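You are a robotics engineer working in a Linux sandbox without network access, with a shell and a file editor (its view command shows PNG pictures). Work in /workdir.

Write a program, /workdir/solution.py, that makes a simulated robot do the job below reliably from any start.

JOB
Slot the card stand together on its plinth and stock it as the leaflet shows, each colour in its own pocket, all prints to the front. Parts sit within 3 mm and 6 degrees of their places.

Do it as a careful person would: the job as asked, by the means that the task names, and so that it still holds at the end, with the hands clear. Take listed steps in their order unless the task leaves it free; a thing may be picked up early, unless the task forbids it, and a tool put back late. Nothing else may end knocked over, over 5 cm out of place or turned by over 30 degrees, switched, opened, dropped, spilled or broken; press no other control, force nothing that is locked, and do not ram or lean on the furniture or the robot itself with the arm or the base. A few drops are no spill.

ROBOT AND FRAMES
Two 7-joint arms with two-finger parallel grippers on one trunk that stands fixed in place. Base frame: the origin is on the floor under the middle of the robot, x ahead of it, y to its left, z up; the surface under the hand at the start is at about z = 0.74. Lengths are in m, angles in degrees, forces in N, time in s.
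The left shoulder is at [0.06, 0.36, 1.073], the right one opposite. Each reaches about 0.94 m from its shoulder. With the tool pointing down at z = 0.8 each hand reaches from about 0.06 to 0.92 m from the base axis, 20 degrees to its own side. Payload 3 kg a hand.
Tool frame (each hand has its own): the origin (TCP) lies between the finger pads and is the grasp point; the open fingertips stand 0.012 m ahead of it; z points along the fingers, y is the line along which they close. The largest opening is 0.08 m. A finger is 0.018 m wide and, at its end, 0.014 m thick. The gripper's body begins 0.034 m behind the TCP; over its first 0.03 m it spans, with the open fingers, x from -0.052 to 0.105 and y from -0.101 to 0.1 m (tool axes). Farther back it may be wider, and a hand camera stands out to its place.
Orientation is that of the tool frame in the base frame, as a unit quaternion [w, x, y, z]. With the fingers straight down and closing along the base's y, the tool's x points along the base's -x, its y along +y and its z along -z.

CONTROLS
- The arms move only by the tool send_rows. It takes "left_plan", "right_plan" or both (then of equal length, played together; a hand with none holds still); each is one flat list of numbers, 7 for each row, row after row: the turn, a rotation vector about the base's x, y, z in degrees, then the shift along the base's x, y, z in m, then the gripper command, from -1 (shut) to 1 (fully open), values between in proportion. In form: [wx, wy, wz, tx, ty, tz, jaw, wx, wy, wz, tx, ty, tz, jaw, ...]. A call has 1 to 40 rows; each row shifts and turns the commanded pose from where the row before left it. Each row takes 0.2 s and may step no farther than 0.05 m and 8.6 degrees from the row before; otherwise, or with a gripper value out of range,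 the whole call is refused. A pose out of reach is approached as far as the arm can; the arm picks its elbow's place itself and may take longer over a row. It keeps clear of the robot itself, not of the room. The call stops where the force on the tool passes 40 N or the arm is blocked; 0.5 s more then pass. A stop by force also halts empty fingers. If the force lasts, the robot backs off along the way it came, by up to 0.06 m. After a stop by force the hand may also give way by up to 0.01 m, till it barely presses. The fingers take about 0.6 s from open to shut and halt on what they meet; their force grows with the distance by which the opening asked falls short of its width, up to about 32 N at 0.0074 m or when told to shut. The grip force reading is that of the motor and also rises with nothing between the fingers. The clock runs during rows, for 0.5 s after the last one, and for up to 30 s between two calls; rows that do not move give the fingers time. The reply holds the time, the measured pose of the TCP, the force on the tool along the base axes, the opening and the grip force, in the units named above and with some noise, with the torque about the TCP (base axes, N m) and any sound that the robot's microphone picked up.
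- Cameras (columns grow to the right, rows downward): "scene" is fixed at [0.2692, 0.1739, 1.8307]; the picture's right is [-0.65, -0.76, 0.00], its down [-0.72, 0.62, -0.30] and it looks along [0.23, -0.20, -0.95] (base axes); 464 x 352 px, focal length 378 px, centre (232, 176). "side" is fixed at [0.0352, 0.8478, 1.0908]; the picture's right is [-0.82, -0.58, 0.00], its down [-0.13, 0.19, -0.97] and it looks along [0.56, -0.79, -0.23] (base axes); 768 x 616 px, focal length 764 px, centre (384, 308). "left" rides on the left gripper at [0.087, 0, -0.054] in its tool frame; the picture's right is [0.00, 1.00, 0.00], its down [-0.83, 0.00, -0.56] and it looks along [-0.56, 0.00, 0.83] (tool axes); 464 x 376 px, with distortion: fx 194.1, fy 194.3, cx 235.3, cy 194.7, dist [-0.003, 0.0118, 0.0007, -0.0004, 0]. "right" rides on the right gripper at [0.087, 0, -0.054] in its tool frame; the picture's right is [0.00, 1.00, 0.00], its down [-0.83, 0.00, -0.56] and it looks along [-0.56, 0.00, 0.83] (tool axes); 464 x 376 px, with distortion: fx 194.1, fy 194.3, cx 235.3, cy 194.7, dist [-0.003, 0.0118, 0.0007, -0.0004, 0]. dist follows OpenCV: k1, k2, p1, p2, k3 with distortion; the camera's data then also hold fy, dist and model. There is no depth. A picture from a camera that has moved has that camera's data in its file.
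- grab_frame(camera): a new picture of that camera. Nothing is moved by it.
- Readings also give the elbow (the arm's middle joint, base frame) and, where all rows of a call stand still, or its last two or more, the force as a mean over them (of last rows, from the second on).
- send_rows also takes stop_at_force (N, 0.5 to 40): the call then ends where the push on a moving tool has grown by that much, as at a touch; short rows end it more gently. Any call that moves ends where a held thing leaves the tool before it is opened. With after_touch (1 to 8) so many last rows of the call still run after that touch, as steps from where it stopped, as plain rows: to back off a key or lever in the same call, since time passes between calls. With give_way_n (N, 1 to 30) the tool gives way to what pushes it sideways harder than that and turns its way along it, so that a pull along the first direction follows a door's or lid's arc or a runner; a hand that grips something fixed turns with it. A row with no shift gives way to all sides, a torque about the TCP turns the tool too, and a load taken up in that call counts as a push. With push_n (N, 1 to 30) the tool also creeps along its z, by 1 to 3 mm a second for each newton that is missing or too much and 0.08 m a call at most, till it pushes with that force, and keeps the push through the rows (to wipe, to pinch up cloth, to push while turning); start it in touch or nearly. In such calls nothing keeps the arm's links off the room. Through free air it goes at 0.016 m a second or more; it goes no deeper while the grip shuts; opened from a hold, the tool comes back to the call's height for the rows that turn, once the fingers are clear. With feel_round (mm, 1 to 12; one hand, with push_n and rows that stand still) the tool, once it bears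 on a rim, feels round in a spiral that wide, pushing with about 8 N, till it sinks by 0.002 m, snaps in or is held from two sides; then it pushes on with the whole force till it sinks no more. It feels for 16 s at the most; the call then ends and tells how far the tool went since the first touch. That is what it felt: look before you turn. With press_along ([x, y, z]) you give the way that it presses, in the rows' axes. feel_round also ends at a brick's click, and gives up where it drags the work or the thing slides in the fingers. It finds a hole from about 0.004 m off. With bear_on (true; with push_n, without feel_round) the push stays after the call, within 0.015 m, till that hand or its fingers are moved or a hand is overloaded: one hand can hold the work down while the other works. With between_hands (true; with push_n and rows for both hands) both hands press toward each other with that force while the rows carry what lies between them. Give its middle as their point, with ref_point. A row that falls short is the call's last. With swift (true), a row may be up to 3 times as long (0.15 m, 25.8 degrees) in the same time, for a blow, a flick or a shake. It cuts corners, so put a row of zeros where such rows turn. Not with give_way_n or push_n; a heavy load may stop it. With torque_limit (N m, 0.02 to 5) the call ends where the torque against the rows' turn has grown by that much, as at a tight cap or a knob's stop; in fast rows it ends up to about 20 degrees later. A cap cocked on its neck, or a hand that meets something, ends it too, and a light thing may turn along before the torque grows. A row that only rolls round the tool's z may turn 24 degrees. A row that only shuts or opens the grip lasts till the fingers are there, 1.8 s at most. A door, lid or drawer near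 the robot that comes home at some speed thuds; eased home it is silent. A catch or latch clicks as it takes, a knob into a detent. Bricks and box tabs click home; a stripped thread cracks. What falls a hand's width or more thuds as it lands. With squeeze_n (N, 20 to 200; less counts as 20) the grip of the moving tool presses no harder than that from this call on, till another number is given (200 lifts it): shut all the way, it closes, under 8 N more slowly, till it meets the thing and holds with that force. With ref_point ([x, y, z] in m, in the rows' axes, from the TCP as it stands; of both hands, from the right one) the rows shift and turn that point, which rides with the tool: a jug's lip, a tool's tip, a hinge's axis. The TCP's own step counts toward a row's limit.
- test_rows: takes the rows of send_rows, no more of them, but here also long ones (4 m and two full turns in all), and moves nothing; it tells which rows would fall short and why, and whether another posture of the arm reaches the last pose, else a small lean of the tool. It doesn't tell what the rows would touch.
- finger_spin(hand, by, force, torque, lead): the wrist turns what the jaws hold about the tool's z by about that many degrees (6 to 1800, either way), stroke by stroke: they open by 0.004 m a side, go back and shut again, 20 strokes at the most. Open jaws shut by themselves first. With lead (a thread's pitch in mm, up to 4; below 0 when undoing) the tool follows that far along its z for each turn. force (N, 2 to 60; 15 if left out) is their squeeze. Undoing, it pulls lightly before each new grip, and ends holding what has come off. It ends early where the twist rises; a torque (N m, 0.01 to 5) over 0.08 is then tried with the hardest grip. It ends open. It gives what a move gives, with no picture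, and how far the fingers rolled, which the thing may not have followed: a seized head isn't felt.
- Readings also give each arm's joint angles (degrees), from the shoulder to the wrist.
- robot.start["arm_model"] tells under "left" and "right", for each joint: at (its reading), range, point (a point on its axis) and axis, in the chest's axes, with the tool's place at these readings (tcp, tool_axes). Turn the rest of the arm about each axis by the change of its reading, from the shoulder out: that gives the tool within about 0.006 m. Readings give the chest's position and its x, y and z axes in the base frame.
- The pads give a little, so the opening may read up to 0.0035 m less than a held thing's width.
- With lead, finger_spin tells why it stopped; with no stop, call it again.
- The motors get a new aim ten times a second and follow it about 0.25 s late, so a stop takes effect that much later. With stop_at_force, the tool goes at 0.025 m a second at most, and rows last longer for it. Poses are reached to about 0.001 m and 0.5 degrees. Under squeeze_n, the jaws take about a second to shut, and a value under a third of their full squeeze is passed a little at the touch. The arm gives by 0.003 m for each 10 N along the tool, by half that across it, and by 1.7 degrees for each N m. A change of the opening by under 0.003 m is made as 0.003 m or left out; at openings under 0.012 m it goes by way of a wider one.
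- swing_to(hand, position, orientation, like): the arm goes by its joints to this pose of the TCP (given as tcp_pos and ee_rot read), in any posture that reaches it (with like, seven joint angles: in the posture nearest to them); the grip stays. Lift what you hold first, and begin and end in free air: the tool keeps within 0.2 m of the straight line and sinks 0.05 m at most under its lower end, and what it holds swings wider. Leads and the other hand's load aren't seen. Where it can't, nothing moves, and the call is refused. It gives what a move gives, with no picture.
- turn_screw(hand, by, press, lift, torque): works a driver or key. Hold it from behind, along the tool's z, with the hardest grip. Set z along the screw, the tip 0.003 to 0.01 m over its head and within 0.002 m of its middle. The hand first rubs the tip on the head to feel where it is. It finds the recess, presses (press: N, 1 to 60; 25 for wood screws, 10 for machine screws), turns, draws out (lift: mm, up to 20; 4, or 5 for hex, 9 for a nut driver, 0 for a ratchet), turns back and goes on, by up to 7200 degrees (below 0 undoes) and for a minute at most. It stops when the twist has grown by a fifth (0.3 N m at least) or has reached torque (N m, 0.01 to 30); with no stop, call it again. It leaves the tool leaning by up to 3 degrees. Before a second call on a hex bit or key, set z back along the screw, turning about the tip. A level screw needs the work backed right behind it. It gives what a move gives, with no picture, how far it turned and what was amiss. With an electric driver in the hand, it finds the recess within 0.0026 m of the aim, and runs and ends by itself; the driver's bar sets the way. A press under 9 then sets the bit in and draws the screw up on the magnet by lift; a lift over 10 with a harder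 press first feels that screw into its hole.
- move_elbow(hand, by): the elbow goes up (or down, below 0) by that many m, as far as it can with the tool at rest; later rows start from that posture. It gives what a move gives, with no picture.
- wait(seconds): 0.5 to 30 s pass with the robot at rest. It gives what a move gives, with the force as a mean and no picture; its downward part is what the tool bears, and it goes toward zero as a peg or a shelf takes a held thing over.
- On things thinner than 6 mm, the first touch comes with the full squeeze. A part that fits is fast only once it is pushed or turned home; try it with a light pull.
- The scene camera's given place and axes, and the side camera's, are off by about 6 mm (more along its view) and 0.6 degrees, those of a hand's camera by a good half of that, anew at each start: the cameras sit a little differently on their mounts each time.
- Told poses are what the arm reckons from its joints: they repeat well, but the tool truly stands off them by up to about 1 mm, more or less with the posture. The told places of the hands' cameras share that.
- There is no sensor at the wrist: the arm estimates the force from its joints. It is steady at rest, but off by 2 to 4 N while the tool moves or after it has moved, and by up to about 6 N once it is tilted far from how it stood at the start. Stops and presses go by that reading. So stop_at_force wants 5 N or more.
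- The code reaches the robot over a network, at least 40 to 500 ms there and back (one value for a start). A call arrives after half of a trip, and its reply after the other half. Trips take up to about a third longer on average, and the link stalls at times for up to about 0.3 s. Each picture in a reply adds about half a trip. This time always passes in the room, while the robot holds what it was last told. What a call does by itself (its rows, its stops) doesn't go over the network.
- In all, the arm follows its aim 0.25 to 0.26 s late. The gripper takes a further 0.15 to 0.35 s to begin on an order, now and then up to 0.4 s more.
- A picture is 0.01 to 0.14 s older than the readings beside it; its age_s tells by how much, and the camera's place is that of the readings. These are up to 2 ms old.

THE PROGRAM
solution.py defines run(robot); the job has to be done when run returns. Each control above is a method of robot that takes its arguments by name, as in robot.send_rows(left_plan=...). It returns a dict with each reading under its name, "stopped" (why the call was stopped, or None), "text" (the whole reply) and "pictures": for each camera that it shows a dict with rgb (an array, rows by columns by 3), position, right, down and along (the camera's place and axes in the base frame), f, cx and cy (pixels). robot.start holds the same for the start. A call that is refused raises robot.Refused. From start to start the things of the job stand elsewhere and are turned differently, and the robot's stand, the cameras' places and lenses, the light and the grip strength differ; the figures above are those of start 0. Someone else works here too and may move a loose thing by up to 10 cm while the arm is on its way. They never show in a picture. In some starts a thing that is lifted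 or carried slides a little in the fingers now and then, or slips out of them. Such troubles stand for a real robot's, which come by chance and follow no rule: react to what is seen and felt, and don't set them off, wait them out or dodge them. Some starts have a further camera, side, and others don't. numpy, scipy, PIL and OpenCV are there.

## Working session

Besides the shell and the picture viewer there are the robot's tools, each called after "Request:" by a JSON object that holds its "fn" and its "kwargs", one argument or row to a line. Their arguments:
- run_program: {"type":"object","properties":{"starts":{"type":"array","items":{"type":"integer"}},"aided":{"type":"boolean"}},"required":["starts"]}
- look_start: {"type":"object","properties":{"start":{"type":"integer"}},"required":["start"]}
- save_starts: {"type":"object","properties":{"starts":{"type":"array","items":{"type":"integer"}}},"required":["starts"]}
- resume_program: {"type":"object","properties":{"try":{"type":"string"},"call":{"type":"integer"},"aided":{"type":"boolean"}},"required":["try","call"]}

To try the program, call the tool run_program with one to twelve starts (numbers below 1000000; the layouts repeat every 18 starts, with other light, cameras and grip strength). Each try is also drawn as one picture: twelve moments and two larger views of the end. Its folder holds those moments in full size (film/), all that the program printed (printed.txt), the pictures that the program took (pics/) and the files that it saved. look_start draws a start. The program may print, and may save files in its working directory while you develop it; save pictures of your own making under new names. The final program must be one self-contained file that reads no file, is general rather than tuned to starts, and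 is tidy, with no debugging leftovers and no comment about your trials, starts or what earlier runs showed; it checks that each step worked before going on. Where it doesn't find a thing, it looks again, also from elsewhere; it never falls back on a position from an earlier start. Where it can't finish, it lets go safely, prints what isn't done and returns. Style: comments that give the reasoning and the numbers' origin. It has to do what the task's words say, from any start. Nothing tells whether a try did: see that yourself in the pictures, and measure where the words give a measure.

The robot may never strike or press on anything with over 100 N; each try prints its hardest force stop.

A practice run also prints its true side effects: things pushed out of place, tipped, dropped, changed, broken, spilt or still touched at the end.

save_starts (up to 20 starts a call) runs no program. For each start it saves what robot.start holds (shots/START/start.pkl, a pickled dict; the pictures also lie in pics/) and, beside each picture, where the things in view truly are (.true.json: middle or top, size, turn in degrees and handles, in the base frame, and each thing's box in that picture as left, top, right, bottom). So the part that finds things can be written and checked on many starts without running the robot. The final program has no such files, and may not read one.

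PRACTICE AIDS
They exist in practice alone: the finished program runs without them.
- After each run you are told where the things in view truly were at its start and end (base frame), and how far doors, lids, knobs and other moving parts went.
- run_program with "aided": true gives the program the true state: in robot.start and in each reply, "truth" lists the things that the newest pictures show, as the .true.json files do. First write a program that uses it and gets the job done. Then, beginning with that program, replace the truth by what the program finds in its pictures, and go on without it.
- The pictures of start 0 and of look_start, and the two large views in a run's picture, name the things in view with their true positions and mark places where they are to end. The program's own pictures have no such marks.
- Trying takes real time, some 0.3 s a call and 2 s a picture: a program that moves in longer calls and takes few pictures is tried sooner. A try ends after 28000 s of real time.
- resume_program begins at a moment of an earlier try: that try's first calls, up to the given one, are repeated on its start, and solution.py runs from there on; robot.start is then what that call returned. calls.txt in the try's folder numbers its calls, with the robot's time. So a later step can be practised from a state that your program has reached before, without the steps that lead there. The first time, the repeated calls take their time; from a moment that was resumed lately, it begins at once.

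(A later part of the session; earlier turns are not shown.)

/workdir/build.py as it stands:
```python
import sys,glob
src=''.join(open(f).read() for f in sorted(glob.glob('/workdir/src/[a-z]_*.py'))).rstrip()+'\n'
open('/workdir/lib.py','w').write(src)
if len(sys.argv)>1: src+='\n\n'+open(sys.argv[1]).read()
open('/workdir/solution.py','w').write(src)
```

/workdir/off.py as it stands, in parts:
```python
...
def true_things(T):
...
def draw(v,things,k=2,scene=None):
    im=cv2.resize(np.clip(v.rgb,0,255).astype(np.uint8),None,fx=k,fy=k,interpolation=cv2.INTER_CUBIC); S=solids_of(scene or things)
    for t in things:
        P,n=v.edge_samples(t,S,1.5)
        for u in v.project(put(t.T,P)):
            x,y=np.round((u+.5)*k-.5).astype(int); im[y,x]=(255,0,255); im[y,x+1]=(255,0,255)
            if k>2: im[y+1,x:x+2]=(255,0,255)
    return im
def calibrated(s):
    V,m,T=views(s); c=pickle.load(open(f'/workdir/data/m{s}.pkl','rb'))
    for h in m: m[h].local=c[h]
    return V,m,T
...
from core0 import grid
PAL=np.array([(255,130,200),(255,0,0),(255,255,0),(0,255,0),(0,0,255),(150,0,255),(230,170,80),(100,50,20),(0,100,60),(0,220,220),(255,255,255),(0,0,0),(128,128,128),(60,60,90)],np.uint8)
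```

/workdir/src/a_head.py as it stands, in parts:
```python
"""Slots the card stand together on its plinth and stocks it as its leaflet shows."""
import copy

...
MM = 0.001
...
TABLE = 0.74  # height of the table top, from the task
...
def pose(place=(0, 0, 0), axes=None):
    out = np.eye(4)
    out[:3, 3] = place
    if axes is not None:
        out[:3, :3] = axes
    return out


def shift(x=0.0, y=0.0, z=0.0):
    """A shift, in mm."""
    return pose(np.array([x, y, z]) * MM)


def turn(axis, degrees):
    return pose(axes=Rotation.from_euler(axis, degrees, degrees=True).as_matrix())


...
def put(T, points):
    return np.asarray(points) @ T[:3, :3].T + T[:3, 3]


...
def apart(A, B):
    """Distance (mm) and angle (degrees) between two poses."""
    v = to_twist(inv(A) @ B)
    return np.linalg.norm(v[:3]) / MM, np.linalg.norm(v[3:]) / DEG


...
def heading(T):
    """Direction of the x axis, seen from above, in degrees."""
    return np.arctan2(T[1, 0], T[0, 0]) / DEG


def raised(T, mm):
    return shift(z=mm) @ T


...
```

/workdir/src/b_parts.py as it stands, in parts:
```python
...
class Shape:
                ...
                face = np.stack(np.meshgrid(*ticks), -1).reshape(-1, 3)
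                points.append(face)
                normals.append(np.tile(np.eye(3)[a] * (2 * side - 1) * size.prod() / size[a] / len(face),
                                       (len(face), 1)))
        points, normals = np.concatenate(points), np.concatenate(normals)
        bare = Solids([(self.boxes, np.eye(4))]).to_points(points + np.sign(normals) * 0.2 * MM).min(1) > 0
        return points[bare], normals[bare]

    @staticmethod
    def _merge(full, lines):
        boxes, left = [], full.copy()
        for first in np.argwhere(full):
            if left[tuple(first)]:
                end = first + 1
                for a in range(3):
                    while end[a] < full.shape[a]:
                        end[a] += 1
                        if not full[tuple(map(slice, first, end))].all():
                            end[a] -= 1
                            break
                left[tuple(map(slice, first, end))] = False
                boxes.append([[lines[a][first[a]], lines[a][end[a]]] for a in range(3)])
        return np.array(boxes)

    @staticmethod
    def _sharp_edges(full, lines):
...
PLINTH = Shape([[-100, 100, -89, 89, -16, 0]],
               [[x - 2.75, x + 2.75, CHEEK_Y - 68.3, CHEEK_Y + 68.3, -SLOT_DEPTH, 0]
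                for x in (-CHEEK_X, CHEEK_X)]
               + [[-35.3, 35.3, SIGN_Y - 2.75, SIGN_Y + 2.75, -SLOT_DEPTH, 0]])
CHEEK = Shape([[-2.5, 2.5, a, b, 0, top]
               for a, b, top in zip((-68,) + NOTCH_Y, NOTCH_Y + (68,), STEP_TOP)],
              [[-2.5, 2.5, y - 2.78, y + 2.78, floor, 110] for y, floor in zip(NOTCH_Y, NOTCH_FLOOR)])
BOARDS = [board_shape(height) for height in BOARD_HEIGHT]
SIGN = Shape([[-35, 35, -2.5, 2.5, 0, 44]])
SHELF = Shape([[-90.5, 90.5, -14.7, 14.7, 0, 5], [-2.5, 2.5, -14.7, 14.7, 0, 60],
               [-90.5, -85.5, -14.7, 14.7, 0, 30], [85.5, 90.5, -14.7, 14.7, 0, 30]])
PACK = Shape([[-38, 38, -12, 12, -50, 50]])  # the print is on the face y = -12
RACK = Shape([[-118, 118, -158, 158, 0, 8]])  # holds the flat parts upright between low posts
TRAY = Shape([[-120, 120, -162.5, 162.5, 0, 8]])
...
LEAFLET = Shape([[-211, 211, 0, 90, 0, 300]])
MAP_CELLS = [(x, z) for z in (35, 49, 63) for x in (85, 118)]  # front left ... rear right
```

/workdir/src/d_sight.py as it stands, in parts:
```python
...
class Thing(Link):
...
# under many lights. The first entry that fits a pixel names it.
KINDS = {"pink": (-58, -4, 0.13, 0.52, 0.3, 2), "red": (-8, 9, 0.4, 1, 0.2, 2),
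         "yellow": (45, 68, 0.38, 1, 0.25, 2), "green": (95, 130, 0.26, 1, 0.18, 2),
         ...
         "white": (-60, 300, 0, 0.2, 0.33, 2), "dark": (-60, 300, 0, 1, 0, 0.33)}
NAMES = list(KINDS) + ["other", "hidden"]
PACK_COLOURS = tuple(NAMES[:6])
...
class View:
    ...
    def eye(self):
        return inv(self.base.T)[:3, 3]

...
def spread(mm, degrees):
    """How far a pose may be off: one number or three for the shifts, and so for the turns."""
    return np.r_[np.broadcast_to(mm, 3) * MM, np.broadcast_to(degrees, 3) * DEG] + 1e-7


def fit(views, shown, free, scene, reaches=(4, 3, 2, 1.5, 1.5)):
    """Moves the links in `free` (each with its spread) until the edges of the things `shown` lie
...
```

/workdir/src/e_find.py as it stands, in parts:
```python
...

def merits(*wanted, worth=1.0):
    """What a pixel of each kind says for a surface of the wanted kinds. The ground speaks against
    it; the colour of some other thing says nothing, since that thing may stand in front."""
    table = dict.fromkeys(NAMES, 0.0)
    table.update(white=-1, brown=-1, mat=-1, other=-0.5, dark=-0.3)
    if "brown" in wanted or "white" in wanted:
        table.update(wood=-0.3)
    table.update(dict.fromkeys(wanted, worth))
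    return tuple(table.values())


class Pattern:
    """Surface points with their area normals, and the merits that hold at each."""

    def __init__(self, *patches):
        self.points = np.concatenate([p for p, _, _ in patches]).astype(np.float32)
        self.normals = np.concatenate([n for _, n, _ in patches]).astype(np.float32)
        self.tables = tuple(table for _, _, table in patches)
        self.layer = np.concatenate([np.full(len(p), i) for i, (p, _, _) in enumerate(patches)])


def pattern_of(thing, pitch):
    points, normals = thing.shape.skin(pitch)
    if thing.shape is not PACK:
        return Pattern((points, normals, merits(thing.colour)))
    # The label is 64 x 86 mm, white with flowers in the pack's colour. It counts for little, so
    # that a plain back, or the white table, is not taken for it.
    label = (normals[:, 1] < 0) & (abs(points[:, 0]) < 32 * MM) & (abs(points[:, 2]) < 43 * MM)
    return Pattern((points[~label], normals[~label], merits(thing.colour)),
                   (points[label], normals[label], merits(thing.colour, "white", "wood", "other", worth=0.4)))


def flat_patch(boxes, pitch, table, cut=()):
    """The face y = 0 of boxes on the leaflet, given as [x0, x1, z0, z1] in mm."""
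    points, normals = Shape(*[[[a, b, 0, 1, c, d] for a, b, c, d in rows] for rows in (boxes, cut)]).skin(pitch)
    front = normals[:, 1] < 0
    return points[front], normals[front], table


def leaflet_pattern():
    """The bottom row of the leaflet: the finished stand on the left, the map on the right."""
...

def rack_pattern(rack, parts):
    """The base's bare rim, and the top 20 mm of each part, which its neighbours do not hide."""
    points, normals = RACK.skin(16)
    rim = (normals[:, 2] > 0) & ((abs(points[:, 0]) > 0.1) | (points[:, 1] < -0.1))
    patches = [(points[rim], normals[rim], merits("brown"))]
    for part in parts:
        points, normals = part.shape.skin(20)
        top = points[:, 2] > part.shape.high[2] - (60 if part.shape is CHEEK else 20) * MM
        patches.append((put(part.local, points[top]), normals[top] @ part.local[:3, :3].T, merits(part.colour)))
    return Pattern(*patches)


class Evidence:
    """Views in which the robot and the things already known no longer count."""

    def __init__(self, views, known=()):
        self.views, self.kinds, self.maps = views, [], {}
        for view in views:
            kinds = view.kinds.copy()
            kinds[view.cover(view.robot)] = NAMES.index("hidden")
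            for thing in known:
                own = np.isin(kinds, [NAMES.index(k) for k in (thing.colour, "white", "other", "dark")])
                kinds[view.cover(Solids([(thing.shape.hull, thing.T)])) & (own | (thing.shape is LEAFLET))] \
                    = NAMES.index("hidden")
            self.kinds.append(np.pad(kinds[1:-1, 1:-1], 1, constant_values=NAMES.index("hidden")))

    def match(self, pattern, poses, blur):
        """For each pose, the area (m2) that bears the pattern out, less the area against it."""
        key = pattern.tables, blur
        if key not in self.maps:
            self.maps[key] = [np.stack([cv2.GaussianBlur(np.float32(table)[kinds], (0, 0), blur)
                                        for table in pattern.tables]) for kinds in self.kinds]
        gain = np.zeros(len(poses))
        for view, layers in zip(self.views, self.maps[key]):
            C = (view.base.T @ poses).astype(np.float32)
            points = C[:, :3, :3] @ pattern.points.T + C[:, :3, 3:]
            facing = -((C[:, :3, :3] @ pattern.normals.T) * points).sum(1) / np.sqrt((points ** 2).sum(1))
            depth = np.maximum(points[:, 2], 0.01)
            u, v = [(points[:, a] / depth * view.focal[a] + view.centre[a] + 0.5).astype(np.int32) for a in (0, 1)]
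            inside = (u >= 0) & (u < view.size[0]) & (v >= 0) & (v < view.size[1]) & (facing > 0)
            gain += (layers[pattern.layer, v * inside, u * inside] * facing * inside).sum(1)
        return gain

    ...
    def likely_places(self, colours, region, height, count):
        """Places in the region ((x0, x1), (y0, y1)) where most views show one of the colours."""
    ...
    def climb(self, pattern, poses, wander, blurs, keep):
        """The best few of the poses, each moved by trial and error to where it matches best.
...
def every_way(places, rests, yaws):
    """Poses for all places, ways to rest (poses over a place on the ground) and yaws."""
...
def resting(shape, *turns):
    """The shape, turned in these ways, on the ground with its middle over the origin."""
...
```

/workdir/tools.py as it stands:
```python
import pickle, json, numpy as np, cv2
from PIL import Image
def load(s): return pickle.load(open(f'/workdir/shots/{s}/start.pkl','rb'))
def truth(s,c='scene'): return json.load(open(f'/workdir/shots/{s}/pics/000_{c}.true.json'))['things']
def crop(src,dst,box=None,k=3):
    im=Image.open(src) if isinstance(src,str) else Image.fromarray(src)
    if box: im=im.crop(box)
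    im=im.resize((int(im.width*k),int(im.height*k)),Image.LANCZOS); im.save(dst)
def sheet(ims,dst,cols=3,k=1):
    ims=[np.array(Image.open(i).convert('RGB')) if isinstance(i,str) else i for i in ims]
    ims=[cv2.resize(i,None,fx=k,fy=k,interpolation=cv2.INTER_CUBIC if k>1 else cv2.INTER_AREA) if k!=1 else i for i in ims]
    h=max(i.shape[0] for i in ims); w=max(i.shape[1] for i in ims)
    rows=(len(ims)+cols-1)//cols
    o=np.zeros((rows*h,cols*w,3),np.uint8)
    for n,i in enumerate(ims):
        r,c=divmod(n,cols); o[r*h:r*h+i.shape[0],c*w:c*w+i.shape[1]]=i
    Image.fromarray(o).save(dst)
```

View /workdir/v/a.png

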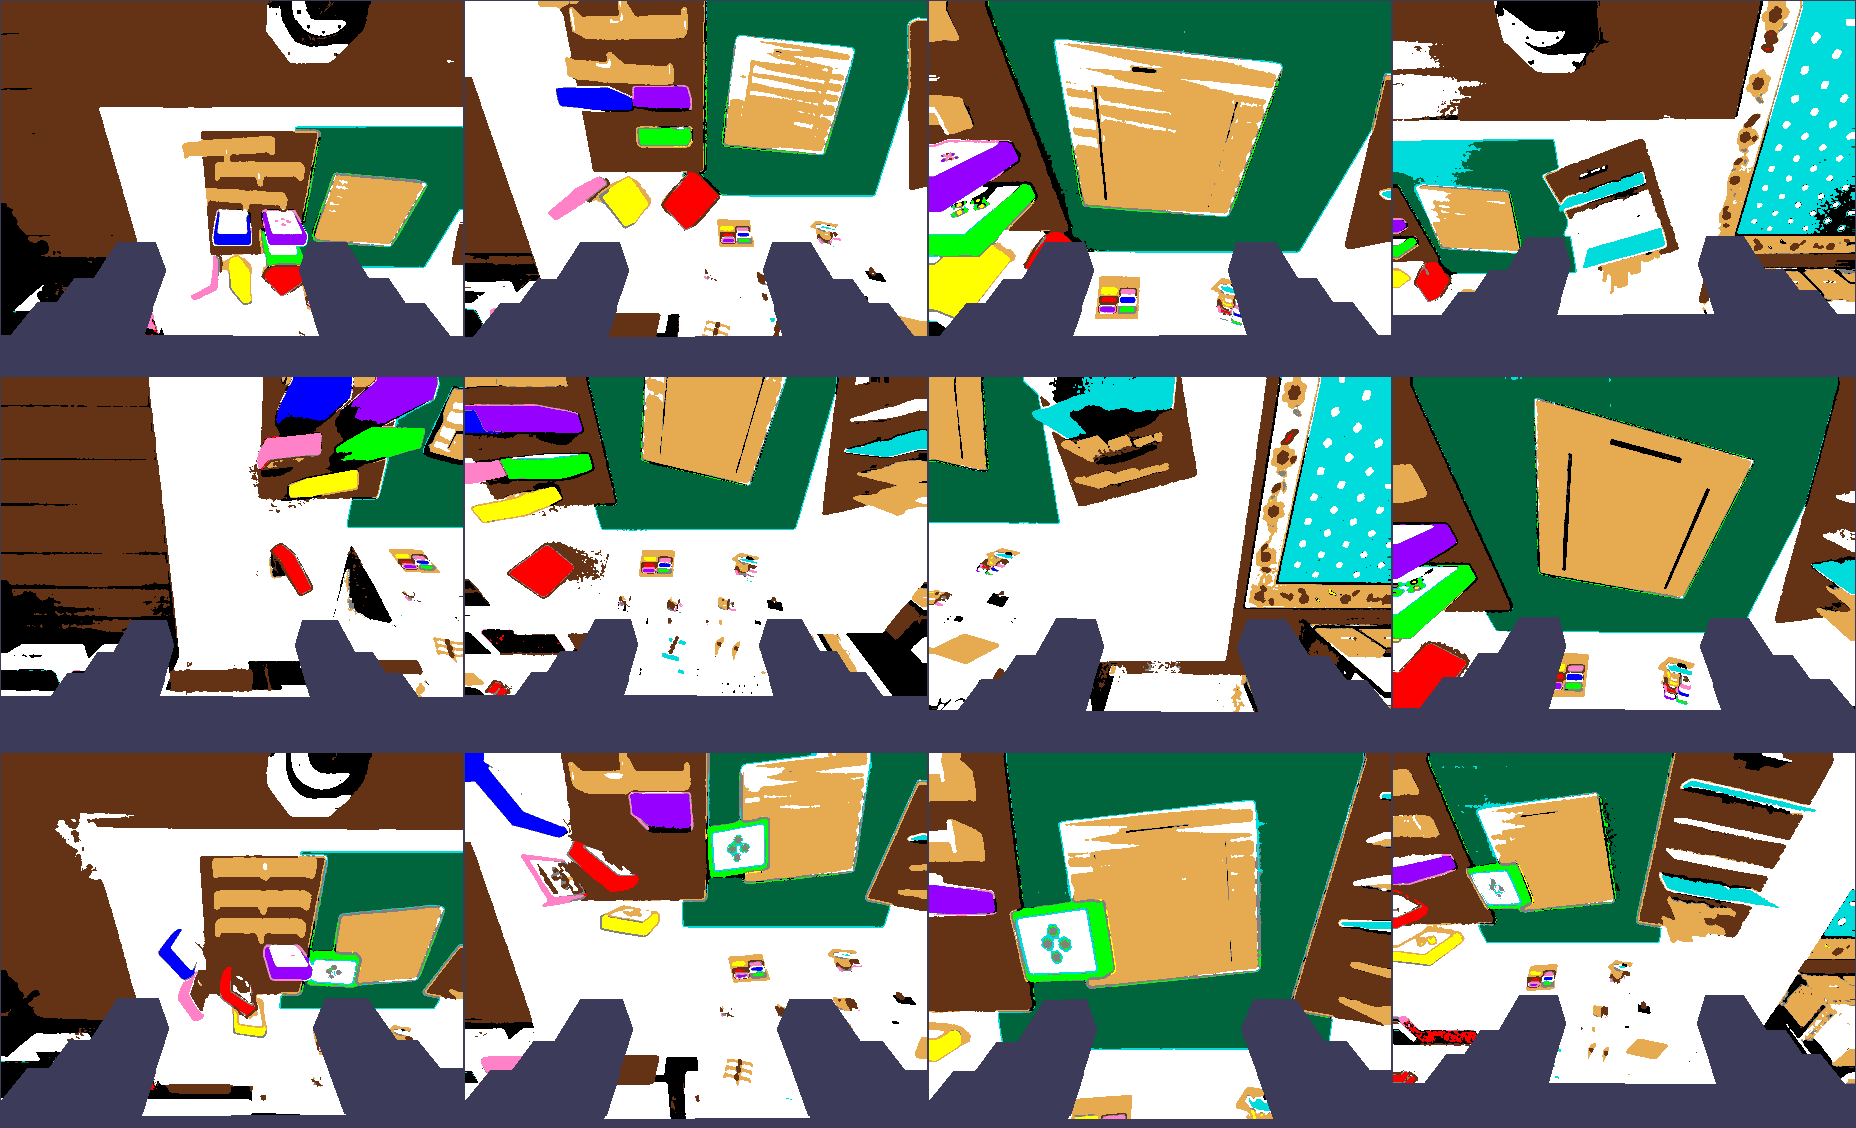

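```bash
cd /workdir && python3 - <<'E'
p='src/d_sight.py'; s=open(p).read()
a=s.index('KINDS = {'); b=s.index('NAMES = ')
s=s[:a]+'''KINDS = {"pink": (-58, -4, 0.13, 0.52, 0.22, 2), "red": (-8, 9, 0.4, 1, 0.15, 2),
         "yellow": (45, 68, 0.38, 1, 0.2, 2), "green": (92, 130, 0.26, 1, 0.1, 2),
         "blue": (205, 244, 0.26, 1, 0.08, 2), "purple": (252, 300, 0.22, 1, 0.08, 2),
         "wood": (30, 50, 0.18, 0.62, 0.35, 2), "pale": (28, 66, 0.09, 0.3, 0.6, 2),
         "brown": (8, 30, 0.1, 1, 0.16, 0.85), "mat": (135, 165, 0.24, 0.7, 0.16, 2),
         "teal": (110, 190, 0.1, 0.24, 0.2, 2), "white": (-60, 300, 0, 0.2, 0.33, 2),
         "dark": (-60, 300, 0, 1, 0, 0.33)}
'''+s[b:]
open(p,'w').write(s)
p='src/e_find.py'; s=open(p).read()
s=s.replace('''    table.update(white=-1, brown=-1, mat=-1, other=-0.5, dark=-0.3)
    if "brown" in wanted or "white" in wanted:
        table.update(wood=-0.3)
    table.update(dict.fromkeys(wanted, worth))
''','''    table.update(white=-1, pale=-0.7, brown=-1, mat=-1, other=-0.5, dark=-0.3)
    if "brown" in wanted or "white" in wanted:
        table.update(wood=-0.3)
    if "wood" in wanted or "white" in wanted:
        table.update(pale=worth / 2)  # overexposed wood, or white in warm light
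    table.update(dict.fromkeys(wanted, worth))
''')
s=s.replace('(thing.colour, "white", "other", "dark")','(thing.colour, "white", "pale", "other", "dark")')
s+='''class Scene:
    """All things of the job, with their poses as far as they are known."""

    REGION = ((0.2, 0.92), (-0.66, 0.62))  # the table within the arms' reach

    def __init__(self):
        self.plinth = Thing("plinth", PLINTH, "wood")
        self.leaflet = Thing("leaflet", LEAFLET, "white")
        self.rack, self.tray = Thing("rack", RACK, "brown"), Thing("tray", TRAY, "brown")
        self.cheeks = [Thing(f"cheek {i + 1}", CHEEK, "wood") for i in range(2)]
        self.boards = [Thing(f"board {i + 1}", shape, colour)
                       for i, (shape, colour) in enumerate(zip(BOARDS, ("teal", "white", "white", "teal")))]
        self.sign = Thing("price sign", SIGN, "dark")
        self.shelves = [Thing(f"shelf {i + 1}", SHELF, "wood") for i in range(3)]
        self.packs = [Thing(f"{colour} pack", PACK, colour) for colour in PACK_COLOURS]
        self.racked = [self.sign, *self.boards, *self.cheeks]  # as the rack holds them
        self.things = [self.plinth, self.leaflet, self.rack, self.tray, *self.racked, *self.shelves, *self.packs]

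    def known(self, *but):
        return [thing for thing in self.things if thing.local is not None and thing not in but]

    def find_plinth(self, views):
        evidence, plinth = Evidence(views, self.known(self.plinth)), self.plinth
        places = evidence.likely_places(["wood", "pale"], self.REGION, TABLE + 0.016, 150)
        starts = every_way(places, resting(PLINTH, np.eye(4)), range(-180, 0, 30))
        best = evidence.climb(pattern_of(plinth, 16), starts, spread((12, 12, 0), (0, 0, 8)), (5, 2.5, 1.2), 8)[0]
        if evidence.share(pattern_of(plinth, 16), best)[0] < 0.5:
            return False
        # Its outline is nearly square; only the slots tell which side is the front.
        trials = []
        for yaw in (0, 90, 180, 270):
            plinth.local = best @ turn("z", yaw)
            sight = fit(views, [plinth], {plinth: spread((8, 8, 3), (0, 0, 5))}, self.known(), (6, 4, 3, 2))
            trials.append((sight[plinth][0], yaw, plinth.local))
        plinth.local = max(trials)[2]
        return True

    def find_leaflet(self, views):
        evidence, pattern = Evidence(views, self.known(self.leaflet)), leaflet_pattern()
        # It stands on a ledge 4 mm high; the starts have the map's middle over their place.
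        lean = turn("x", -30)
        rest = pose(-put(lean, np.array([102, 0, 45]) * MM) * [1, 1, 0] + [0, 0, 4 * MM]) @ lean
        places = evidence.likely_places(PACK_COLOURS + ("wood",), ((0.55, 1.05), (-0.6, 0.5)), TABLE + 0.043, 400)
        best = evidence.climb(pattern, every_way(places, [rest], (-110, -90, -70)),
                              spread((6, 6, 0), (0, 0, 2.5)), (3, 2, 1, 0.7), 12)[0]
        if evidence.share(pattern, best)[0] < 0.5:
            return False
        self.leaflet.local = best
        return True

    def read_map(self, views):
        """The packs in the order of the map's cells, or None if the views leave a doubt."""
        evidence, gains = Evidence(views), np.zeros((6, 6))
        for (i, (x, z)), (j, pack) in itertools.product(enumerate(MAP_CELLS), enumerate(self.packs)):
            only = tuple(float(name == pack.colour) for name in NAMES)
            cell = Pattern(flat_patch([[x - 11, x + 11, z - 3, z + 3]], 3, only))
            gains[i, j] = evidence.match(cell, self.leaflet.T[None], 0.7)[0]
        order = gains.argmax(1)
        clear = len(set(order)) == 6 and (gains.max(1) > 0.6 * gains.sum(1)).all()
        return [self.packs[j] for j in order] if clear else None

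    def find_rack(self, views):
        evidence, rack = Evidence(views, self.known(self.rack, *self.racked)), self.rack
        for i, part in enumerate(self.racked):  # 45 mm apart, the cheeks' tall ends to the right
            part.parent, part.local = rack, shift(0, 45 * (i - 3), 8) @ turn("z", -90 * (part.shape is CHEEK))
        pattern = rack_pattern(self.racked)
        places = evidence.likely_places(["teal", "brown"], self.REGION, TABLE + 0.03, 900)[::3]
        starts = every_way(places, resting(RACK, np.eye(4)), range(-150, -29, 15))
        rack.local = evidence.climb(pattern, starts, spread((10, 10, 0), (0, 0, 5)), (5, 3, 1.5, 0.7), 16)[0]
        shown = [rack, *self.racked]
        sight = fit(views, shown, {rack: spread((5, 5, 1), (0, 0, 2))}, self.known(), (4, 3, 2, 1.5))
        found = np.median([share for share, _ in sight.values()]) > 0.5
        for thing in shown[::-1]:
            thing.local, thing.parent = thing.T if found else None, None
        return found

    def find_tray(self, views):
        evidence, pattern = Evidence(views, self.known(self.tray)), pattern_of(self.tray, 22)
        # The floor is brown too, so the search keeps to where the shelves and packs lie.
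        middle = np.median([thing.T[:2, 3] for thing in self.shelves + self.packs if thing.local is not None], 0)
        places = evidence.likely_places(["brown"], middle[:, None] + [-0.15, 0.15], TABLE + 0.008, 150)
        starts = every_way(places, resting(TRAY, np.eye(4)), range(-180, 0, 30))
        self.tray.local = evidence.climb(pattern, starts, spread((15, 15, 0), (0, 0, 6)), (6, 3, 1.5), 8)[0]
        fit(views, [self.tray], {self.tray: spread((10, 10, 0), (0, 0, 3))}, self.known(), (8, 5, 3, 2))

    def find_loose(self, thing, views, region=REGION):
        """Looks for a part that stands or lies anywhere in the region."""
        others = self.known(thing, self.tray, self.rack)
        evidence = Evidence(views, others)
        rests = resting(thing.shape, np.eye(4), turn("x", 90), turn("x", -90))
        if thing.shape is PACK:
            rests += resting(PACK, turn("y", 90))
        places = np.concatenate([evidence.likely_places([thing.colour], region, TABLE + height, 25)
                                 for height in (0.02, 0.06)])
        starts = raised(every_way(places, rests, range(0, 360, 20)), 4)
        rough = evidence.climb(pattern_of(thing, 16), starts, spread((7, 7, 3), (5, 5, 9)), (4, 3), 24)
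        pattern = pattern_of(thing, 7)
        rough = np.concatenate([rough[:6], rough[:6] @ pose(thing.shape.middle) @ turn("z", 180) @ pose(-thing.shape.middle)])
        best = evidence.climb(pattern, rough, spread(2.5, 3), (2, 1.3, 0.7), 6)[0]
        share, area = evidence.share(pattern, best)
        thing.local, thing.parent = best, None
        sight = fit(views, [thing], {thing: spread(4, 5)}, self.known(), (3, 2, 1.5, 1.5))
        return share, area, sight[thing]


'''
s=s.replace('def rack_pattern(rack, parts)','def rack_pattern(parts)')
open(p,'w').write(s)
E
sed -i 's/^import copy$/import copy\nimport itertools/' src/a_head.py; python3 build.py
sed -i 's/(230,170,80),(100,50,20)/(230,170,80),(255,230,170),(100,50,20)/' off.py
cat > t_det.py <<'E'
from off import *
import time,sys
def err(A,B,sym):
    return min((np.round(apart(A,B@S),1).tolist() for S in sym),key=lambda e:e[1])
I=[np.eye(4)]; Z=I+[turn('z',180)]
for s in eval(sys.argv[1]):
    V,m,T=calibrated(s); th=true_things(T); S=Scene(); t0=time.time(); o=[s]
    cal={h:m[h].local for h in m}
    for h in m: m[h].local=np.eye(4)
    ok=S.find_plinth([V[3],V[4],V[2]]); o+=['P',ok and err(th[0].T,S.plinth.T,I)]
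    for h in m: m[h].local=cal[h]
    fit(V[5:9],[S.plinth],{S.plinth:spread(8,3)},S.known(),(8,6,3,2))
    ok=S.find_leaflet(V[:9]); o+=['L',ok and (np.round(S.leaflet.T[:2,3],2).tolist(),round(heading(S.leaflet.T)))]
    mp=ok and S.read_map(V); o+=[mp and ''.join(p.colour[0] for p in mp)]
    ok=S.find_rack(V[9:12]); o+=['R',ok and err(th[3].T,S.boards[1].T,I)]; o+=[round(time.time()-t0,1)]
    print(*o); o=[]
    for p in S.packs+S.shelves:
        q=S.find_loose(p,V[:9] ); c=put(p.T,p.shape.middle)
        d,t=min(((np.linalg.norm(put(t.T,t.shape.middle)-c),t) for t in th if t.shape is p.shape),key=lambda a:a[0])
        tilt=np.degrees(np.arccos(abs(p.T[2,2])))
        o+=['%s %.2f %.1f %.2f|'%(p.name[:2],q[0],q[1]*1e3,q[2][0])+('' if p.colour=='purple' or d<.002 and abs(tilt-min(t.tilt,180-t.tilt))<2 else '**%.0f %.0f/%d**'%(d*1e3,tilt,t.tilt))]
    S.find_tray(V[:5])
    print('   ',*o,np.round(S.tray.T[:2,3],3),round(time.time()-t0,1))
    pickle.dump({t.name:t.T for t in S.known()},open(f'data/s{s}.pkl','wb'))
    sheet([draw(V[i],S.known(),1) for i in (0,1,2,3,9,11)],f'v/d{s}.png',3)
E
export OMP_NUM_THREADS=1 OPENBLAS_NUM_THREADS=1; python3 t_det.py 'range(0,9)' > v/o1.txt 2>&1 & python3 t_det.py 'range(9,18)' > v/o2.txt 2>&1; wait; cat v/o1.txt v/o2.txt
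```

```text
Traceback (most recent call last):
  File "/workdir/t_det.py", line 10, in <module>
    ok=S.find_plinth([V[3],V[4],V[2]]); o+=['P',ok and err(th[0].T,S.plinth.T,I)]
  File "/workdir/lib.py", line 711, in find_plinth
    best = evidence.climb(pattern_of(plinth, 16), starts, spread((12, 12, 0), (0, 0, 8)), (5, 2.5, 1.2), 8)[0]
           ~~~~~~~~~~~~~~^^^^^^^^^^^^^^^^^^^^^^^^^^^^^^^^^^^^^^^^^^^^^^^^^^^^^^^^^^^^^^^^^^^^^^^^^^^^^^^^^^
  File "/workdir/lib.py", line 657, in climb
    moves = from_twist(random.normal(size=(len(poses), 16, 6)) * wander * shrink * blur / blurs[0]
  File "/workdir/lib.py", line 46, in from_twist
    out[..., :3, :3] = Rotation.from_rotvec(v[..., 3:]).as_matrix()
                       ~~~~~~~~~~~~~~~~~~~~^^^^^^^^^^^^
  File "scipy/spatial/transform/_rotation.pyx", line 1280, in scipy.spatial.transform._rotation.Rotation.from_rotvec
ValueError: Expected `rot_vec` to have shape (3,) or (N, 3), got (8, 16, 3)
Traceback (most recent call last):
  File "/workdir/t_det.py", line 10, in <module>
    ok=S.find_plinth([V[3],V[4],V[2]]); o+=['P',ok and err(th[0].T,S.plinth.T,I)]
  File "/workdir/lib.py", line 711, in find_plinth
    best = evidence.climb(pattern_of(plinth, 16), starts, spread((12, 12, 0), (0, 0, 8)), (5, 2.5, 1.2), 8)[0]
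           ~~~~~~~~~~~~~~^^^^^^^^^^^^^^^^^^^^^^^^^^^^^^^^^^^^^^^^^^^^^^^^^^^^^^^^^^^^^^^^^^^^^^^^^^^^^^^^^^
  File "/workdir/lib.py", line 657, in climb
    moves = from_twist(random.normal(size=(len(poses), 16, 6)) * wander * shrink * blur / blurs[0]
  File "/workdir/lib.py", line 46, in from_twist
    out[..., :3, :3] = Rotation.from_rotvec(v[..., 3:]).as_matrix()
                       ~~~~~~~~~~~~~~~~~~~~^^^^^^^^^^^^
  File "scipy/spatial/transform/_rotation.pyx", line 1280, in scipy.spatial.transform._rotation.Rotation.from_rotvec
ValueError: Expected `rot_vec` to have shape (3,) or (N, 3), got (8, 16, 3)
```

```bash
cd /workdir && sed -i 's/    out\[..., :3, :3\] = Rotation.from_rotvec(v\[..., 3:\]).as_matrix()/    out[..., :3, :3] = Rotation.from_rotvec(v[..., 3:].reshape(-1, 3)).as_matrix().reshape(v.shape[:-1] + (3, 3))/' src/a_head.py && python3 build.py
cat > det.sh <<'E'
export OMP_NUM_THREADS=1 OPENBLAS_NUM_THREADS=1; python3 t_det.py 'range(0,9)' > v/o1.txt 2>&1 & python3 t_det.py 'range(9,18)' > v/o2.txt 2>&1; wait; cat v/o1.txt v/o2.txt
E
bash det.sh
```

```text
0 P [3.9, 0.1] L ([0.73, -0.02], -93) pybrgp R [1.0, 0.0] 1.3
    pi 0.86 1.6 0.78| re 0.00 2.2 0.21|**71 64/0** ye 0.90 3.3 0.90| gr 0.91 2.2 0.85| bl 0.86 1.9 0.81| pu 0.95 2.4 0.95| sh 0.97 3.8 0.95| sh 0.97 2.4 0.93| sh 0.96 1.4 0.77|**8 11/19** [ 0.49 -0.31] 5.3
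1 P [5.1, 0.5] L ([0.74, -0.05], -88) pybrgp R [1.7, 0.5] 1.1
    pi 0.91 2.9 0.88|**3 90/90** re 0.41 2.5 0.27|**54 47/0** ye 0.91 3.0 0.94| gr 0.88 2.1 0.90| bl 0.91 1.9 0.88|**3 1/0** pu 0.93 2.3 0.87| sh 0.94 3.3 0.92|**2 1/0** sh 0.96 2.0 0.91|**3 1/0** sh 0.96 1.4 0.93| [ 0.49 -0.36] 4.9
2 P [5.4, 0.0] L ([0.86, -0.02], -88) pybrgp R [1.3, 0.5] 1.1
    pi 0.18 1.9 0.21|**68 58/0** re 0.87 3.9 0.94| ye 0.95 3.1 0.91| gr 0.83 2.2 0.84| bl 0.76 1.8 0.89| pu 0.92 2.1 0.85| sh 0.92 4.2 0.88| sh 0.93 4.2 0.92| sh 0.92 2.4 0.87| [ 0.59 -0.31] 4.8
3 P [3.9, 0.7] L ([0.69, -0.05], -90) pybrgp R [0.5, 0.4] 1.1
    pi 0.06 2.0 0.08|**101 84/0** re 0.82 2.6 0.73| ye 0.93 3.6 0.88| gr 0.92 2.3 0.73| bl 0.86 1.3 0.67| pu 0.90 1.8 0.78| sh 0.91 2.4 0.94| sh 0.97 2.2 0.92| sh 0.98 1.6 0.94|**2 5/0** [ 0.44 -0.31] 4.7
4 P [7.9, 180.0] L ([0.71, 0.01], -91) pybrgp R [1.2, 0.3] 1.0
    pi 0.50 2.2 0.67|**17 90/90** re 0.92 4.1 0.91| ye 0.96 5.1 0.93| gr 0.97 2.9 0.94|**2 0/0** bl 0.91 1.7 0.85| pu 0.81 1.9 0.98| sh 0.95 2.6 0.93| sh 0.96 2.1 0.89|**2 1/0** sh 0.97 1.4 0.96| [ 0.45 -0.32] 4.6
5 P [5.5, 0.6] L ([0.7, 0.06], -91) pybrgp R [0.8, 0.1] 1.0
    pi 0.89 2.4 0.97|**2 89/90** re 0.70 2.3 0.76|**4 1/0** ye 0.83 3.0 0.85| gr 0.88 2.5 0.86| bl 0.94 1.4 0.84| pu 0.91 2.0 0.79| sh 0.93 3.0 0.90| sh 0.99 2.5 0.83| sh 0.97 1.9 0.71|**4 6/0** [ 0.44 -0.26] 4.5
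6 P [6.1, 0.8] L ([0.79, 0.03], -92) pybrgp R [1.5, 0.6] 1.0
    pi 0.77 1.9 0.92| re 0.70 2.6 0.86| ye 0.43 2.5 0.33|**22 40/0** gr 0.86 2.1 0.86| bl 0.80 2.0 0.81| pu 0.90 2.3 0.83| sh 0.97 4.4 0.87| sh 0.96 3.8 0.86| sh 0.98 1.6 0.84|**0 4/0** [ 0.54 -0.26] 4.6
7 P [8.7, 0.4] L ([0.7, -0.01], -90) pybrgp R [0.8, 0.3] 1.0
    pi 0.79 1.9 0.90| re 0.91 2.9 1.00| ye 0.82 1.7 0.88| gr 0.95 2.3 0.92| bl 0.91 1.5 0.79| pu 0.94 2.0 0.87| sh 0.97 2.6 0.91|**4 2/0** sh 0.98 2.1 0.97| sh 0.96 1.7 0.92| [ 0.44 -0.31] 4.5
8 P [2.5, 0.1] L ([0.7, 0.13], -89) pybrgp R [1.3, 0.5] 1.0
    pi 0.86 1.7 0.88| re 0.75 3.4 0.88|**2 0/0** ye 0.95 4.7 0.97| gr 0.90 2.3 0.86| bl 0.87 1.5 0.89| pu 0.94 1.8 0.89| sh 0.93 2.6 0.90| sh 0.97 2.1 0.97| sh 0.98 1.4 0.89|**3 4/0** [ 0.44 -0.26] 4.7
9 P [4.5, 0.1] L ([0.76, 0.01], -84) pybrgp R [0.8, 0.2] 1.2
    pi -0.02 2.4 0.15|**83 66/0** re 0.84 2.1 0.93| ye 0.86 2.3 0.86| gr 0.85 1.8 0.93| bl 0.89 1.9 0.84| pu 0.92 1.9 0.89| sh 0.97 3.3 0.94| sh 0.96 1.7 0.93|**3 1/0** sh 0.99 1.3 0.81|**10 2/0** [ 0.49 -0.26] 5.2
10 P [7.3, 179.7] L ([0.74, 0.12], -90) pybrgp R [0.5, 0.4] 1.1
    pi 0.80 1.9 0.81| re 0.80 4.5 0.80| ye 0.95 3.2 0.90| gr 0.92 2.3 0.86| bl 0.90 2.0 0.91| pu 0.93 2.2 0.88| sh 0.97 3.9 0.95| sh 0.95 2.3 0.96| sh 0.98 1.5 0.97| [ 0.49 -0.21] 5.0
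11 P [3.7, 0.2] L ([0.76, 0.06], -85) pybrgp R [0.7, 0.3] 1.1
    pi 0.97 4.0 0.93| re 0.61 2.1 0.82|**2 0/0** ye 0.89 2.4 0.81| gr 0.91 2.0 0.84| bl 0.84 2.0 0.92| pu 0.97 2.4 0.94| sh 0.96 4.0 0.87| sh 0.98 2.2 0.92| sh 0.95 1.7 0.92| [ 0.49 -0.21] 4.7
12 P [10.3, 0.3] L ([0.81, -0.0], -85) pybrgp R [1.0, 0.2] 1.1
    pi 0.03 2.3 0.10|**121 67/0** re 0.37 2.2 0.79| ye 0.24 2.6 0.23|**87 46/0** gr 0.95 3.2 0.89| bl 0.71 1.7 0.83| pu 0.90 2.3 0.89| sh 0.97 4.2 0.88| sh 0.98 3.2 0.87| sh 0.54 1.5 0.36|**253 10/0** [ 0.54 -0.31] 4.9
13 P [2.9, 0.3] L ([0.73, 0.05], -87) pybrgp R [1.0, 0.4] 1.0
    pi 0.78 2.4 0.92|**2 90/90** re 0.88 3.3 0.88| ye 0.44 2.6 0.60|**15 78/72** gr 0.91 2.2 0.87| bl 0.88 2.0 0.92| pu 0.92 2.2 0.85| sh 0.97 4.0 0.92| sh 0.98 2.3 0.91| sh 0.98 1.6 0.85| [ 0.49 -0.21] 4.7
14 P [10.0, 0.3] L ([0.83, 0.06], -92) pybrgp R [2.8, 0.6] 1.1
    pi 0.82 1.5 0.90|**2 0/0** re 0.84 2.4 0.79| ye 0.95 2.4 0.99| gr 0.78 1.7 0.85| bl 0.90 1.6 0.89| pu 0.93 1.8 0.87| sh 0.96 4.1 0.92| sh 0.97 3.8 0.88| sh 0.98 3.0 0.93| [ 0.59 -0.21] 4.6
15 P [4.6, 0.1] L ([0.75, 0.04], -90) pybrgp R [1.1, 0.4] 1.0
    pi 0.91 1.6 0.82| re 0.50 2.6 0.89| ye 0.91 2.3 0.92| gr 0.88 2.3 0.85| bl 0.93 1.8 0.89| pu 0.95 2.3 0.90| sh 0.97 3.7 0.95| sh 0.97 2.2 0.97| sh 0.97 1.7 0.88|**2 3/0** [ 0.49 -0.31] 4.5
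16 P [5.6, 0.3] L ([0.72, 0.0], -85) pybrgp R [1.9, 0.2] 1.0
    pi 0.93 2.1 0.97| re 0.86 2.4 0.86| ye 0.69 2.5 0.89| gr 0.94 2.8 0.90| bl 0.20 1.9 0.17|**73 64/8** pu 0.91 1.8 0.91| sh 0.97 2.1 0.95| sh 0.93 2.0 0.90| sh 0.98 1.6 0.98| [ 0.44 -0.31] 4.5
17 P [5.8, 0.1] L ([0.7, -0.02], -88) pybrgp R [1.8, 0.1] 1.0
    pi 0.89 2.2 0.92| re 0.90 3.0 0.94| ye 0.96 2.4 0.97| gr 0.93 2.4 0.89| bl 0.88 1.5 0.80| pu 0.96 2.0 0.87| sh 0.95 2.7 0.88| sh 0.97 2.2 0.94| sh 0.95 1.6 0.96| [ 0.44 -0.31] 4.5
```

```bash
cd /workdir && python3 - <<'E'
p='src/d_sight.py'; s=open(p).read()
s=s.replace('["other", "hidden"]','["other", "hidden", "print"]')
open(p,'w').write(s)
p='src/e_find.py'; s=open(p).read()
a=s.index('def merits'); b=s.index('class Pattern')
s=s[:a]+'''def merits(*wanted, worth=1.0, **special):
    """What a pixel of each kind says for a surface of the wanted kinds. The ground speaks against
    it; the colour of some other thing says nothing, since that thing may stand in front."""
    table = dict.fromkeys(NAMES, 0.0)
    table.update(white=-1, pale=-0.7, brown=-1, mat=-1, other=-0.5, dark=-0.3)
    if "brown" in wanted or "white" in wanted:
        table.update(wood=-0.3)
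    if "wood" in wanted or "white" in wanted:
        table.update(pale=worth / 2)  # overexposed wood, or white in warm light
    table.update(dict.fromkeys(wanted, worth), **special)
    return tuple(table.values())


'''+s[b:]
a=s.index('    # The label is 64'); b=s.index('def flat_patch')
s=s[:a]+'''    # The label is 64 x 86 mm, white with flowers in the pack's colour. White counts for it only
    # where the colour frames it ("print"), or the table would be taken for a label.
    front = normals[:, 1] < 0
    label = front & (abs(points[:, 0]) < 32 * MM) & (abs(points[:, 2]) < 43 * MM)
    tables = (merits(thing.colour, print=-0.2), merits(thing.colour, print=0.6, white=-0.5, pale=-0.4),
              merits(thing.colour, worth=0.5, print=1, white=-0.1, pale=-0.1, brown=-0.6))
    return Pattern(*[(points[part], normals[part], table)
                     for part, table in zip((~front, front & ~label, label), tables)])


'''+s[b:]
s=s.replace('''    def __init__(self, views, known=()):''','''    def __init__(self, views, known=(), colour=None):''')
s=s.replace('''            self.kinds.append(np.pad(''','''            if colour in PACK_COLOURS:
                kinds[self._framed(kinds == NAMES.index(colour)) & (kinds >= len(PACK_COLOURS))
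                      & (kinds != NAMES.index("hidden"))] = NAMES.index("print")
            self.kinds.append(np.pad(''')
s=s.replace('''    def match(self''','''    @staticmethod
    def _framed(mask):
        """The convex hulls of the mask's patches, with gaps of up to 6 pixels bridged."""
        framed = np.zeros(mask.shape, np.uint8)
        count, patches = cv2.connectedComponents(cv2.dilate(np.uint8(mask), np.ones((7, 7))))
        for i in np.nonzero(np.bincount(patches[mask], minlength=count) > 40)[0]:
            cv2.fillConvexPoly(framed, cv2.convexHull(cv2.findNonZero(np.uint8(mask & (patches == i)))), 1)
        return framed > 0

    def match(self''')
s=s.replace("evidence = Evidence(views, others)","evidence = Evidence(views, others, thing.colour)")
s=s.replace("evidence.likely_places([thing.colour], region","evidence.likely_places([thing.colour, \"print\"], region")
open(p,'w').write(s)
E
python3 build.py; sed -i 's/(60,60,90)\]/(60,60,90),(200,255,200)]/' off.py
sed -i "s/^    for h in m: m\[h\].local=cal\[h\]/    for h in m: m[h].local=cal[h]\n    S.plinth.local=th[0].T/; s/^    print(\*o); o=\[\]/    o=[s]/" t_det.py; bash det.sh
```

```text
    0 pi 0.92 1.8 0.78| re 0.77 1.9 0.74| ye 0.93 3.3 0.91| gr 0.94 2.6 0.86| bl 0.91 2.0 0.82| pu 0.97 2.7 0.95| sh 0.97 3.8 0.95| sh 0.97 2.4 0.93| sh 0.96 1.4 0.77|**8 11/19** [ 0.49 -0.31] 5.0
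    1 pi 0.95 2.8 0.88|**3 90/90** re 0.82 2.0 0.87|**4 1/0** ye 0.93 3.0 0.94| gr 0.91 2.4 0.90| bl 0.94 1.9 0.88|**3 1/0** pu 0.95 2.4 0.88| sh 0.94 3.3 0.92|**2 1/0** sh 0.96 2.0 0.91|**3 1/0** sh 0.96 1.4 0.93| [ 0.49 -0.36] 5.0
    2 pi 0.55 1.4 0.84|**3 0/0** re 0.87 3.9 0.93| ye 0.95 3.1 0.91| gr 0.87 2.4 0.83| bl 0.82 2.0 0.89| pu 0.96 2.4 0.85| sh 0.92 4.2 0.88| sh 0.93 4.2 0.92| sh 0.92 2.4 0.87| [ 0.59 -0.31] 5.0
    3 pi 0.90 1.8 0.79| re 0.89 2.7 0.73| ye 0.97 5.6 0.88| gr 0.94 2.6 0.74| bl 0.89 1.4 0.69| pu 0.95 2.0 0.78| sh 0.91 2.4 0.94| sh 0.97 2.2 0.92| sh 0.98 1.6 0.94|**2 5/0** [ 0.44 -0.31] 4.9
    4 pi 0.96 3.2 0.98|**2 90/90** re 0.94 4.1 0.91| ye 0.97 5.1 0.93| gr 0.99 3.0 0.94|**2 0/0** bl 0.94 1.8 0.85| pu 0.92 2.8 0.98| sh 0.95 2.6 0.93| sh 0.96 2.1 0.89|**2 1/0** sh 0.97 1.4 0.96| [ 0.45 -0.32] 5.6
    5 pi 0.98 3.6 0.96|**2 89/90** re 0.82 2.2 0.76|**4 1/0** ye 0.93 2.8 0.84| gr 0.93 2.9 0.86| bl 0.96 1.4 0.84| pu 0.93 2.0 0.79| sh 0.93 3.0 0.90| sh 0.99 2.5 0.83| sh 0.97 1.9 0.71|**4 6/0** [ 0.44 -0.26] 5.5
    6 pi 0.88 1.9 0.91| re 0.88 3.0 0.86| ye 0.67 2.0 0.88| gr 0.91 2.4 0.87| bl 0.86 2.2 0.80| pu 0.96 2.6 0.82| sh 0.97 4.4 0.87| sh 0.96 3.8 0.86| sh 0.98 1.6 0.84|**0 4/0** [ 0.54 -0.26] 5.2
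    7 pi 0.90 1.9 0.90| re 0.95 2.8 1.00| ye 0.85 1.7 0.88| gr 0.97 2.7 0.92| bl 0.93 1.6 0.79| pu 0.98 2.2 0.87| sh 0.97 2.6 0.91|**4 2/0** sh 0.98 2.1 0.97| sh 0.96 1.7 0.92| [ 0.44 -0.31] 5.3
    8 pi 0.91 1.8 0.88| re 0.94 3.9 0.88|**2 0/0** ye 0.96 4.7 0.97| gr 0.94 2.5 0.85| bl 0.91 1.6 0.89| pu 0.97 1.9 0.89| sh 0.93 2.6 0.90| sh 0.97 2.1 0.97| sh 0.98 1.4 0.89|**3 4/0** [ 0.44 -0.26] 5.4
    9 pi 0.84 2.0 0.93| re 0.92 2.1 0.93| ye 0.91 2.4 0.86| gr 0.91 2.0 0.92| bl 0.93 2.1 0.84| pu 0.96 2.1 0.89| sh 0.97 3.3 0.94| sh 0.96 1.7 0.93|**3 1/0** sh 0.99 1.3 0.81|**10 2/0** [ 0.49 -0.26] 5.0
    10 pi 0.92 2.2 0.81| re 0.81 4.5 0.80| ye 0.97 3.5 0.90| gr 0.94 2.7 0.86| bl 0.95 2.3 0.88| pu 0.95 2.4 0.88| sh 0.97 3.9 0.95| sh 0.95 2.3 0.96| sh 0.98 1.5 0.97| [ 0.49 -0.21] 4.9
    11 pi 0.98 4.0 0.93| re 0.71 2.2 0.79|**3 1/0** ye 0.90 2.4 0.80| gr 0.93 2.2 0.83| bl 0.91 2.6 0.91| pu 0.99 2.5 0.94| sh 0.96 4.0 0.87| sh 0.98 2.2 0.92| sh 0.95 1.7 0.92| [ 0.49 -0.21] 4.8
    12 pi 0.61 2.1 0.81| re 0.75 2.3 0.79| ye 0.82 2.3 0.88| gr 0.91 5.2 0.56|**26 89/75** bl 0.82 2.0 0.79| pu 0.95 2.5 0.89| sh 0.97 4.2 0.88| sh 0.98 3.2 0.87| sh 0.19 2.2 0.29|**226 7/0** [ 0.54 -0.31] 5.0
    13 pi 0.95 3.6 0.89|**3 88/90** re 0.90 3.2 0.89| ye 0.83 3.0 0.88| gr 0.94 2.5 0.87| bl 0.93 2.2 0.91| pu 0.95 2.4 0.85| sh 0.97 4.0 0.92| sh 0.98 2.3 0.91| sh 0.98 1.6 0.85| [ 0.49 -0.21] 5.6
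    14 pi 0.92 1.7 0.90|**2 0/0** re 0.90 2.4 0.79| ye 0.97 2.8 0.99| gr 0.87 2.0 0.85| bl 0.92 1.8 0.87| pu 0.97 2.1 0.86| sh 0.96 4.1 0.92| sh 0.97 3.8 0.88| sh 0.98 3.0 0.93| [ 0.59 -0.21] 5.8
    15 pi 0.95 1.8 0.82| re 0.91 3.4 0.88| ye 0.96 2.7 0.91| gr 0.94 2.6 0.85| bl 0.96 2.0 0.89| pu 0.97 2.5 0.90| sh 0.97 3.7 0.95| sh 0.97 2.2 0.97| sh 0.97 1.7 0.88|**2 3/0** [ 0.49 -0.31] 5.3
    16 pi 0.96 2.1 0.97| re 0.89 2.4 0.87| ye 0.71 2.5 0.89| gr 0.97 3.1 0.90| bl 0.89 1.3 0.87| pu 0.95 2.0 0.92| sh 0.97 2.1 0.95| sh 0.92 2.1 0.90| sh 0.98 1.6 0.98| [ 0.44 -0.31] 5.3
    17 pi 0.98 3.3 0.92| re 0.93 3.0 0.94| ye 0.96 2.4 0.97| gr 0.97 2.7 0.89| bl 0.91 1.6 0.79| pu 0.98 2.3 0.87| sh 0.95 2.7 0.88| sh 0.97 2.2 0.94| sh 0.95 1.6 0.96| [ 0.44 -0.31] 5.3
```

```bash
cd /workdir && python3 -c "
from tools import *
a=np.array(Image.open('v/d12.png')); b=np.array(Image.open('v/d9.png'))
sheet([a[:376,:464],a[:376,928:],a[376:,:464],b[:376,:464]],'v/a.png',2,1.6)"
```

```text
(no output)
```

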